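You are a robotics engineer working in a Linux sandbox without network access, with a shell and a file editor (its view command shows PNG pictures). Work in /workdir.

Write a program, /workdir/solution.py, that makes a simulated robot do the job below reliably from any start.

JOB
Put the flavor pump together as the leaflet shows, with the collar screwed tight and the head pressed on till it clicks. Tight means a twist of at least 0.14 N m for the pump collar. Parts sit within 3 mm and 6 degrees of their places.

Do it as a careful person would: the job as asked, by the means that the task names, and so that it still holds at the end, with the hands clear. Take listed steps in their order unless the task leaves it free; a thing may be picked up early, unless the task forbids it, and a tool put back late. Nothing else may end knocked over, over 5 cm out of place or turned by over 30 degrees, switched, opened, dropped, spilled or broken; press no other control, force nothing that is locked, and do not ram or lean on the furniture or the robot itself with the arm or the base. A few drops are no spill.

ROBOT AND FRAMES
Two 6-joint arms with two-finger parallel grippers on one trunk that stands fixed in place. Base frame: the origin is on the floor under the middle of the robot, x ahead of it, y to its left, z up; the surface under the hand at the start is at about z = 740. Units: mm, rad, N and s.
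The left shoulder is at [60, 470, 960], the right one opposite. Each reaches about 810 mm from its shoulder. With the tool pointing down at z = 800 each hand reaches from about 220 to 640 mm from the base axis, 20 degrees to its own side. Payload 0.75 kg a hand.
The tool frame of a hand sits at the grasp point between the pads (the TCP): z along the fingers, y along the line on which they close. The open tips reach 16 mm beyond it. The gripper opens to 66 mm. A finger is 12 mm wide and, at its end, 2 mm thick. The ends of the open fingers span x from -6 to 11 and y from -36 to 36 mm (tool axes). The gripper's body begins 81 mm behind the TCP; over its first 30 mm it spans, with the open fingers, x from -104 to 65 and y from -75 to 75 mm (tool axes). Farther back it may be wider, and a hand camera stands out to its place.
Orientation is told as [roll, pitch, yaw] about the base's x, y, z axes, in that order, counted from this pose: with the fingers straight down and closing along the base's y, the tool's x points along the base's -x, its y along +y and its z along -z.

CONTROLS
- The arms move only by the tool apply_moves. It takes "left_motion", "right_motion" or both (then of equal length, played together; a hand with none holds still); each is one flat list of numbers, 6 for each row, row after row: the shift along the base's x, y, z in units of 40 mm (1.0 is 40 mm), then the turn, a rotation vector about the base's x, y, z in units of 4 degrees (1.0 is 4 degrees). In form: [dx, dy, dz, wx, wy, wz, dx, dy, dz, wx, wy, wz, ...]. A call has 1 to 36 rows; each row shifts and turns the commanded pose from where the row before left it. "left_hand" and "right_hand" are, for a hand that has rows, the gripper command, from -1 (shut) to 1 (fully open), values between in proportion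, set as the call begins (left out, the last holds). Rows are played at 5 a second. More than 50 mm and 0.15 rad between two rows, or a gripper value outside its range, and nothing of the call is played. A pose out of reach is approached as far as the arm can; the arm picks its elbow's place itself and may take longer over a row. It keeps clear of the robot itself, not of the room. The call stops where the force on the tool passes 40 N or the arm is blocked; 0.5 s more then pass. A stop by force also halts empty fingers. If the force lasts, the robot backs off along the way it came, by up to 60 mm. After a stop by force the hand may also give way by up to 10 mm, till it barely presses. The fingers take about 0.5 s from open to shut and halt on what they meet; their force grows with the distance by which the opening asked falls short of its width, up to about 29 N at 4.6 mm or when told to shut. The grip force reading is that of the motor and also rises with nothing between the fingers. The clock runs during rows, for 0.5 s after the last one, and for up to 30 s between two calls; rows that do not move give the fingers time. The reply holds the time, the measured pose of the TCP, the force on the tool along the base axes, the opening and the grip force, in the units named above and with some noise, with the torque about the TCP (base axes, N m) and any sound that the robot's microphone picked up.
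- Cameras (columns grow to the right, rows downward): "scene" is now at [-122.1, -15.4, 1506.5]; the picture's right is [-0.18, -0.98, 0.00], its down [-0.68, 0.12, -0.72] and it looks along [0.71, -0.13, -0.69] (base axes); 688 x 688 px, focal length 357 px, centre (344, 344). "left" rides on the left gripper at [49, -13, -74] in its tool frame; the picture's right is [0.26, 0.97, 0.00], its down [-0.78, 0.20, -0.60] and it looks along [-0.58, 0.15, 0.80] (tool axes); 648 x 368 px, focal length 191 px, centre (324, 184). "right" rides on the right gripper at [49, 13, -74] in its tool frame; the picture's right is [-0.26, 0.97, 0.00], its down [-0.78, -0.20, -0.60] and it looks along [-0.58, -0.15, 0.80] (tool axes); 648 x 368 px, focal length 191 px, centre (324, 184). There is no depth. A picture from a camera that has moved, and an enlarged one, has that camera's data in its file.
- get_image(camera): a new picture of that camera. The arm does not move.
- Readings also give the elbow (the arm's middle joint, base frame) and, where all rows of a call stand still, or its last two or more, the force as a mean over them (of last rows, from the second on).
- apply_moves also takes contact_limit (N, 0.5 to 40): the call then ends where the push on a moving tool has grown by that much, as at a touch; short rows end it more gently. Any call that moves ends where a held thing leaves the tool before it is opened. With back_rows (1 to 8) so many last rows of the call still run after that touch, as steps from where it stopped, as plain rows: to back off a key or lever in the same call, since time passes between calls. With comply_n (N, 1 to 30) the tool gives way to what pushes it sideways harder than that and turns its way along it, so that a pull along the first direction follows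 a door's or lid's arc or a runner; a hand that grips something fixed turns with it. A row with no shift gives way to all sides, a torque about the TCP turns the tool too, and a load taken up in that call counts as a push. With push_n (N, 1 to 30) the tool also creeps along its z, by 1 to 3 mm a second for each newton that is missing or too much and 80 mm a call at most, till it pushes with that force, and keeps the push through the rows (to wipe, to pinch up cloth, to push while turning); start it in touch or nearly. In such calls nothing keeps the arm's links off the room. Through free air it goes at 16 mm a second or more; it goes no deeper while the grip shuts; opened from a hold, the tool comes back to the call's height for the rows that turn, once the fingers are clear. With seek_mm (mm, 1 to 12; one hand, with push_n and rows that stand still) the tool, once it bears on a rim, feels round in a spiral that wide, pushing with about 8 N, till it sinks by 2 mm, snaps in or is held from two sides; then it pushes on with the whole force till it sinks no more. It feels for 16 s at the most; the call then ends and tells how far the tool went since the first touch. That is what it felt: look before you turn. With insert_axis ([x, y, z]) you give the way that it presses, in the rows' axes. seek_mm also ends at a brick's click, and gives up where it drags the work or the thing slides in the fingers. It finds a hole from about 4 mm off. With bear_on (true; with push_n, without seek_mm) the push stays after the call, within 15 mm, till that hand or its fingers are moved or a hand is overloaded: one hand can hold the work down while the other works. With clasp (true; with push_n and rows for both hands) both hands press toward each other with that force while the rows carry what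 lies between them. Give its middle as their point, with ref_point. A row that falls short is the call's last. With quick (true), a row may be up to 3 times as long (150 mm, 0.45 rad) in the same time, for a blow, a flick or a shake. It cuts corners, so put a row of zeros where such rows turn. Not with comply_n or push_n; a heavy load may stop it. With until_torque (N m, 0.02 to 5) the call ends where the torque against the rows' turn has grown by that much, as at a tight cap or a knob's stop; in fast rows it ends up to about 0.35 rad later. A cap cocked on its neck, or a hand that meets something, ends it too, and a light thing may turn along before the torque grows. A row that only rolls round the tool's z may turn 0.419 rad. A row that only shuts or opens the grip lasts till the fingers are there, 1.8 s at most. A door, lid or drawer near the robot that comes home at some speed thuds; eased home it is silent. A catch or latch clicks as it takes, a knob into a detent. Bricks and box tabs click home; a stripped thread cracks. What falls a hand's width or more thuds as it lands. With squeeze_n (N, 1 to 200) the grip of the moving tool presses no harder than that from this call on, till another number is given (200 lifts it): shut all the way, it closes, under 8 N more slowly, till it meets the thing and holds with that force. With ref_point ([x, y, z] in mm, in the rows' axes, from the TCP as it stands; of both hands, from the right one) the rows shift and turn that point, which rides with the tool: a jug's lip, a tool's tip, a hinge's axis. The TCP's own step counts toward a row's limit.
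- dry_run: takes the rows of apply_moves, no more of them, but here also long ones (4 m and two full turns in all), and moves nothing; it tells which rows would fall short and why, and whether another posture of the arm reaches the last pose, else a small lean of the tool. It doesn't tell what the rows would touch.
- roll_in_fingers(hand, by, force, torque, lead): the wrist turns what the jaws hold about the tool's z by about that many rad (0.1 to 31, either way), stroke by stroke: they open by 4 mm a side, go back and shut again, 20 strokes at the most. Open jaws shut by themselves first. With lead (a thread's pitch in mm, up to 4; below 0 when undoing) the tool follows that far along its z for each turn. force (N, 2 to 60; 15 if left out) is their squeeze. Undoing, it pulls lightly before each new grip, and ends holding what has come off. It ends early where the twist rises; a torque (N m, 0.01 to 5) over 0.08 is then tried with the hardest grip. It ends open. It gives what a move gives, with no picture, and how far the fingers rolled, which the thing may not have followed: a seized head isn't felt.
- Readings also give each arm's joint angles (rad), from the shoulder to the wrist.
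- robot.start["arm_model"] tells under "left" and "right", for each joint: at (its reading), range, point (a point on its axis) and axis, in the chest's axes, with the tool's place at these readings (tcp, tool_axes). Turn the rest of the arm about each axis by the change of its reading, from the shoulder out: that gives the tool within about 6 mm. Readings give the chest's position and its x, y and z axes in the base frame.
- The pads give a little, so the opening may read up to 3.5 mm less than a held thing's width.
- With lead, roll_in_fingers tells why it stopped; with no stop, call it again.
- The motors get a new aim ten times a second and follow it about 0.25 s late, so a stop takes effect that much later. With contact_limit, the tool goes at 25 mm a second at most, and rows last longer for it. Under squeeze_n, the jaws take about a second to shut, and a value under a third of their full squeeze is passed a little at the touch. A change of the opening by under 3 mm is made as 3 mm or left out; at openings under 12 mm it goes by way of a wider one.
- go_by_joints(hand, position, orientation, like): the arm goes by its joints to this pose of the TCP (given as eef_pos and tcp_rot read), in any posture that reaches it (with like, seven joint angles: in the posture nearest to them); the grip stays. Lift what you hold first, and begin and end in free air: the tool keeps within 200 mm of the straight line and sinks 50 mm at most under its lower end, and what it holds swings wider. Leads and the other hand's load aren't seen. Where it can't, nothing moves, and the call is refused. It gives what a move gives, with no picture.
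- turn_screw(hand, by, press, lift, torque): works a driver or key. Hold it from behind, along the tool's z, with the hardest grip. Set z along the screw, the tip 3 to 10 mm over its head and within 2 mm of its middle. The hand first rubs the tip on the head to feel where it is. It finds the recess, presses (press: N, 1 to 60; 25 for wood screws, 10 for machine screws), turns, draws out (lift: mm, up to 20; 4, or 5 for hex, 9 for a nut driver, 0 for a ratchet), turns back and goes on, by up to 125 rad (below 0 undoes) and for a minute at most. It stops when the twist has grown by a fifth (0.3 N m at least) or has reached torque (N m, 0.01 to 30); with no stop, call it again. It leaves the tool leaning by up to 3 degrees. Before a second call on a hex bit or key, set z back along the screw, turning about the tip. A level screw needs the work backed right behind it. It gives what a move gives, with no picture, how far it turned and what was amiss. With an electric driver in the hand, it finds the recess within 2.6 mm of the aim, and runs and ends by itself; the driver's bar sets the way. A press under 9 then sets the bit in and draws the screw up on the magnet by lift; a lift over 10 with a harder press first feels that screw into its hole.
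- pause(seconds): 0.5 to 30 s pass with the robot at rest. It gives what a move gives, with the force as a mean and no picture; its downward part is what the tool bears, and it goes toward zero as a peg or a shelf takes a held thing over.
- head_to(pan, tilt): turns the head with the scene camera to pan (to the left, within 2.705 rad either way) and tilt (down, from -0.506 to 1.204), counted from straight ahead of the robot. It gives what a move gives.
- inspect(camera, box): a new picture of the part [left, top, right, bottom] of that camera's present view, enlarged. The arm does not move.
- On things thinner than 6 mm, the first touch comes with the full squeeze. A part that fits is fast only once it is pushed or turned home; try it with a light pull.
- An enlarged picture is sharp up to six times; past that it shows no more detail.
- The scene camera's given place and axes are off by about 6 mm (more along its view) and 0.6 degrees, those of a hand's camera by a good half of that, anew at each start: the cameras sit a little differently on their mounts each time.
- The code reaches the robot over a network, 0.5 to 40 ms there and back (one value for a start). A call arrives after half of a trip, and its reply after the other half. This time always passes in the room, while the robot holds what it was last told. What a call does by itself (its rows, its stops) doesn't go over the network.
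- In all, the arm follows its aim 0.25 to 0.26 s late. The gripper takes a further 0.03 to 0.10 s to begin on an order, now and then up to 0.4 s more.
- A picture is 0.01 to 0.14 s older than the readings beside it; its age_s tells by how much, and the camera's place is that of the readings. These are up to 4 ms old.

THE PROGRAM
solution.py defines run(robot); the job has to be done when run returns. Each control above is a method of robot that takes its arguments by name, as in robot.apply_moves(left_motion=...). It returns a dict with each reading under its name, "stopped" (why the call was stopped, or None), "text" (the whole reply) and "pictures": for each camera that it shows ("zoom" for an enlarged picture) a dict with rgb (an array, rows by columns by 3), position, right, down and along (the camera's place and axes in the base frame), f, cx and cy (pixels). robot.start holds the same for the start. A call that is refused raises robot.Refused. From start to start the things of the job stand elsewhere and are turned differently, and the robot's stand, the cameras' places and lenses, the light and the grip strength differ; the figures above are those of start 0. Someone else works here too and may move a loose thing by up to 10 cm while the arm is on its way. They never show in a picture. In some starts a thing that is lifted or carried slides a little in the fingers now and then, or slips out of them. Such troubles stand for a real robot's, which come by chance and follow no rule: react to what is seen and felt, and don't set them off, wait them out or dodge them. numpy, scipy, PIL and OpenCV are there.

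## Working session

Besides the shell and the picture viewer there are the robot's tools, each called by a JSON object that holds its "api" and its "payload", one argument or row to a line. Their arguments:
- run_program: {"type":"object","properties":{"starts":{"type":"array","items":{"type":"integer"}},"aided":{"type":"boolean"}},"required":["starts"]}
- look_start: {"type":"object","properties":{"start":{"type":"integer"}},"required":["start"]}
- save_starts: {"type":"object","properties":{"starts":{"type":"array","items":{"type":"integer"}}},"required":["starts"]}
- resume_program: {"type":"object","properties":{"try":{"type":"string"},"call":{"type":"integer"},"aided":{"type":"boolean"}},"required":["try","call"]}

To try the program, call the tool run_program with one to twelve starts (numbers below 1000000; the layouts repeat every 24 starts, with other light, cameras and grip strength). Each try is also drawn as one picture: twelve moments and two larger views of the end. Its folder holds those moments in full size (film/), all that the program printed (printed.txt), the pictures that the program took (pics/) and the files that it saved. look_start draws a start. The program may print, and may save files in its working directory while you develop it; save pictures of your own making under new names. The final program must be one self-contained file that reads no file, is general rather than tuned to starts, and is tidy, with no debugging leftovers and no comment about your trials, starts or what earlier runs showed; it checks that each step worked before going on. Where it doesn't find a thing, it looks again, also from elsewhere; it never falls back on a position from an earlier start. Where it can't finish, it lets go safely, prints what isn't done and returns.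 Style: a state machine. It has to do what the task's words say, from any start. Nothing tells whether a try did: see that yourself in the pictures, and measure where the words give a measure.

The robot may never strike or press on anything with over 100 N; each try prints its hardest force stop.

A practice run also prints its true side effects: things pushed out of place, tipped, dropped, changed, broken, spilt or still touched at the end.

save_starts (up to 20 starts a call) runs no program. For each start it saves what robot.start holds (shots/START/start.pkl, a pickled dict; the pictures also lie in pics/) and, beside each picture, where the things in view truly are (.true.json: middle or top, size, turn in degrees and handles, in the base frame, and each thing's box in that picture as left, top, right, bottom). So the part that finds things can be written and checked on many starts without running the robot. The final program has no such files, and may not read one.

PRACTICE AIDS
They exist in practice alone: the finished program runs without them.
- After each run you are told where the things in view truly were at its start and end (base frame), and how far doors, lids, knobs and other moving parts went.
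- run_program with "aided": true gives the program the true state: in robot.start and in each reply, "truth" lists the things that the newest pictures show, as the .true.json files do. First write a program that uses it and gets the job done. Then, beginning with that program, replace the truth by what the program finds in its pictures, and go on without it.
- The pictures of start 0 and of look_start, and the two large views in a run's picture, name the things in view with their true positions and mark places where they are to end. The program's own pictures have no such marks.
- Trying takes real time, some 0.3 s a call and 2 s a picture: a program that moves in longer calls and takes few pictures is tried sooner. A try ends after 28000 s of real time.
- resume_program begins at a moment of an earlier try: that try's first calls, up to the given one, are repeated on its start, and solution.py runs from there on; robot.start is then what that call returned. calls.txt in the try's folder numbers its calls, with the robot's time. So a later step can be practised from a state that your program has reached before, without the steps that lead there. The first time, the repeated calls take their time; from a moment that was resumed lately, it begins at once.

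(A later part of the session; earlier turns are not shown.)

View /tmp/m059.png

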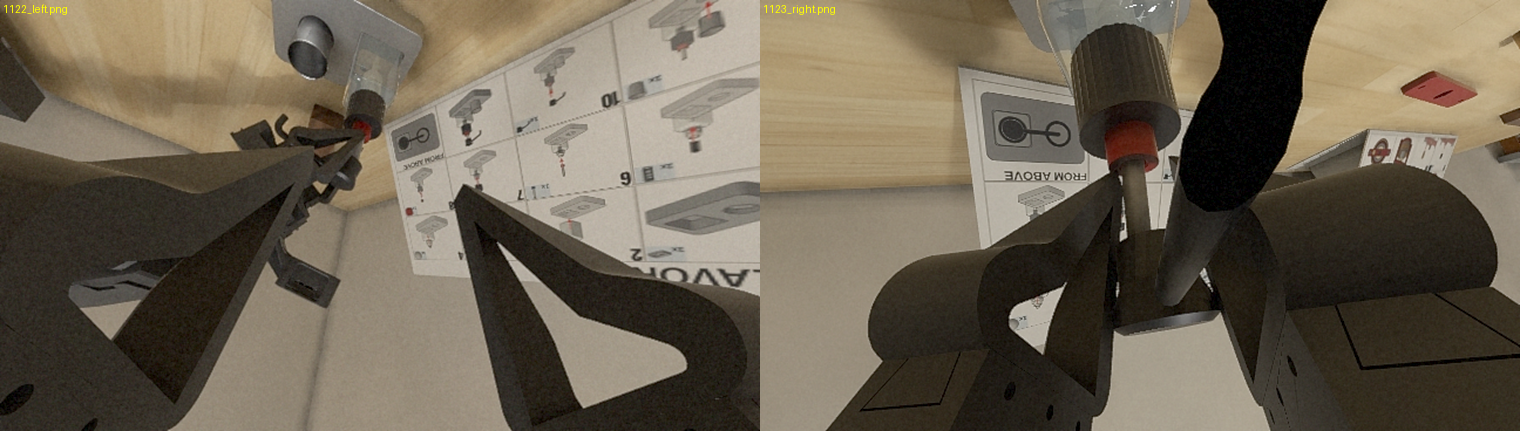

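View /tmp/m500.png

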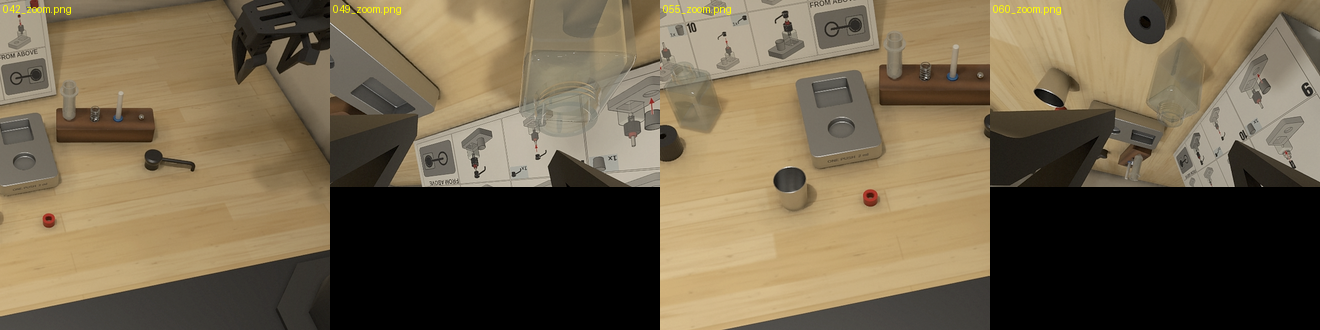

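```bash
cd /workdir && cmp solution.py cand_058.py && echo same && wc -l solution.py && python -m py_compile solution.py && echo compiled && grep -n -i -E "open\(|pickle|truth|imwrite|\.save\(|start [0-9]|trial|earlier run" solution.py | head
```

```text
same
2223 solution.py
compiled
```

```bash
cd /workdir && grep -n "#" solution.py | head -120; echo ----; sed -n 1,40p solution.py; echo ----; tail -70 solution.py
```

```text
20:# ---- Poses and kinematics --------------------------------------------------------------------------------------------
138:# ---- Outlines in pictures --------------------------------------------------------------------------------------------
451:# ---- Moving an arm ---------------------------------------------------------------------------------------------------
686:# ---- The things' shapes and colours ----------------------------------------------------------------------------------
714:# Colours against the table's, as mean and spread of log brightness, red less green and green less blue.
724:# ---- Cameras and calibration -----------------------------------------------------------------------------------------
846:# ---- Searching the table ---------------------------------------------------------------------------------------------
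994:# ---- Things, grips and planning --------------------------------------------------------------------------------------
1371:# ---- The robot at its table ------------------------------------------------------------------------------------------
1434:    # Moving about
1522:    # Looking
1746:    # Handling
1832:# ---- The job ---------------------------------------------------------------------------------------------------------
----
"""Puts the flavor pump together.

The state machine Job, at the end of this file, first calibrates arms and cameras on the stand. For each step of the
leaflet it then finds the part, picks it, brings it over its place under the eyes of both hands, lowers it by feel and
checks that it sits. The collar is screwed till it resists and the head is pressed till it clicks. A part that was
moved or has fallen is sought again and, where one grip won't do, raked nearer or put down and taken anew. Things are
found by fitting their outlines to the pictures. Lengths are in mm and angles in rad; a pose is a 4 x 4 matrix.
"""
from contextlib import suppress
from enum import Enum, auto
from itertools import product, zip_longest
from operator import itemgetter

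import cv2
import numpy as np
from scipy.optimize import least_squares
from scipy.spatial.transform import Rotation


# ---- Poses and kinematics --------------------------------------------------------------------------------------------

UP = np.array([0.0, 0.0, 1.0])
TOOL_DOWN = np.diag([-1.0, 1.0, -1.0])


def turn(vector):
    return Rotation.from_rotvec(vector).as_matrix()


def turn_of(matrix):
    return Rotation.from_matrix(matrix).as_rotvec()


def about(axis, angle):
    c, s = np.cos(angle), np.sin(angle)
    i, j = (axis + 1) % 3, (axis + 2) % 3
    m = np.eye(3)
    m[i, i], m[i, j], m[j, i], m[j, j] = c, -s, s, c
    return m

----

        middle = (first + last) / 2
        cell.approach(collar, arm, grip.tool(middle, tilt))
        arm.slide(tool(middle), contact_limit=12)
        swing(middle, first, 0, 0.7)
        marks = np.linspace(first, last, int((first - last) / 0.1) + 2)
        twists, turned = [], 0.0
        while not self.tight:
            if turned > 2 * np.pi * (THREAD_LENGTH / THREAD_PITCH + 1.2):
                raise Setback("the collar doesn't get tight")
            if len(twists) % 3 == 2:
                cell.study(collar, arm, 1.5)
            arm.settle(tool(first), grip.point, 1.0, 2.5, 8)
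            if abs(arm.grip(0, squeeze_n=grip.squeeze) - grip.width) > 4.5:
                raise Setback("the fingers missed the collar")
            idle, stroke = np.median(twists, axis=0) if twists else np.full(len(marks) - 1, 0.07), []
            for start, end, usual in zip(marks, marks[1:], idle):
                swing(start, end, 2.5, 0.9)
                stroke.append(arm.reading("torque")[2])
                self.tight = stroke[-1] - usual > TIGHT
                if self.tight:
                    break
            arm.grip(58)
            twists.append(stroke)
            turned += first - end
            collar.pose = shifted(collar.pose, -UP * THREAD_PITCH * (first - end) / (2 * np.pi))
            swing(end, middle if self.tight else first, 0, 1.2)
        cell.let_go(arm, 66)
        return State.CHECK

    def recover(self):
        """Frees the hands and notes a part that is lost."""
        cell = self.cell
        for arm in cell.arms:
            arm.anchor()
            part = cell.load(arm)
            if part and not cell.holds(part):
                part.lose()
            if cell.load(arm) is None and arm.gap() < 60:
                arm.grip(min(arm.gap() + 16, 66))
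            if cell.room(arm, arm.tool()) < 30:
                arm.slide(cell.lifted(arm, shifted(arm.tool(), UP * 30), 15))
        if not self.calibrated:
            return State.CALIBRATE
        return State.SURVEY if self.steps else State.FINISH

    def finish(self):
        self.cell.rest(*self.cell.arms)
        print("The pump is put together.")
        return State.END

    def give_up(self):
        """Puts down what is held, on a free spot or else right below, takes the hands away and says what is left."""
        cell = self.cell
        with suppress(Exception):
            self.recover()
        for arm in cell.arms:
            with suppress(Exception):
                if cell.load(arm):
                    self.set_down()
            with suppress(Exception):
                if cell.load(arm):
                    cell.lower(arm)
                cell.rest(arm)
        print("Not done: " + ("; ".join(step.words for step in self.steps) or "hands taken back to rest"))
        return State.END


def run(robot):
    Job(robot).run()
```

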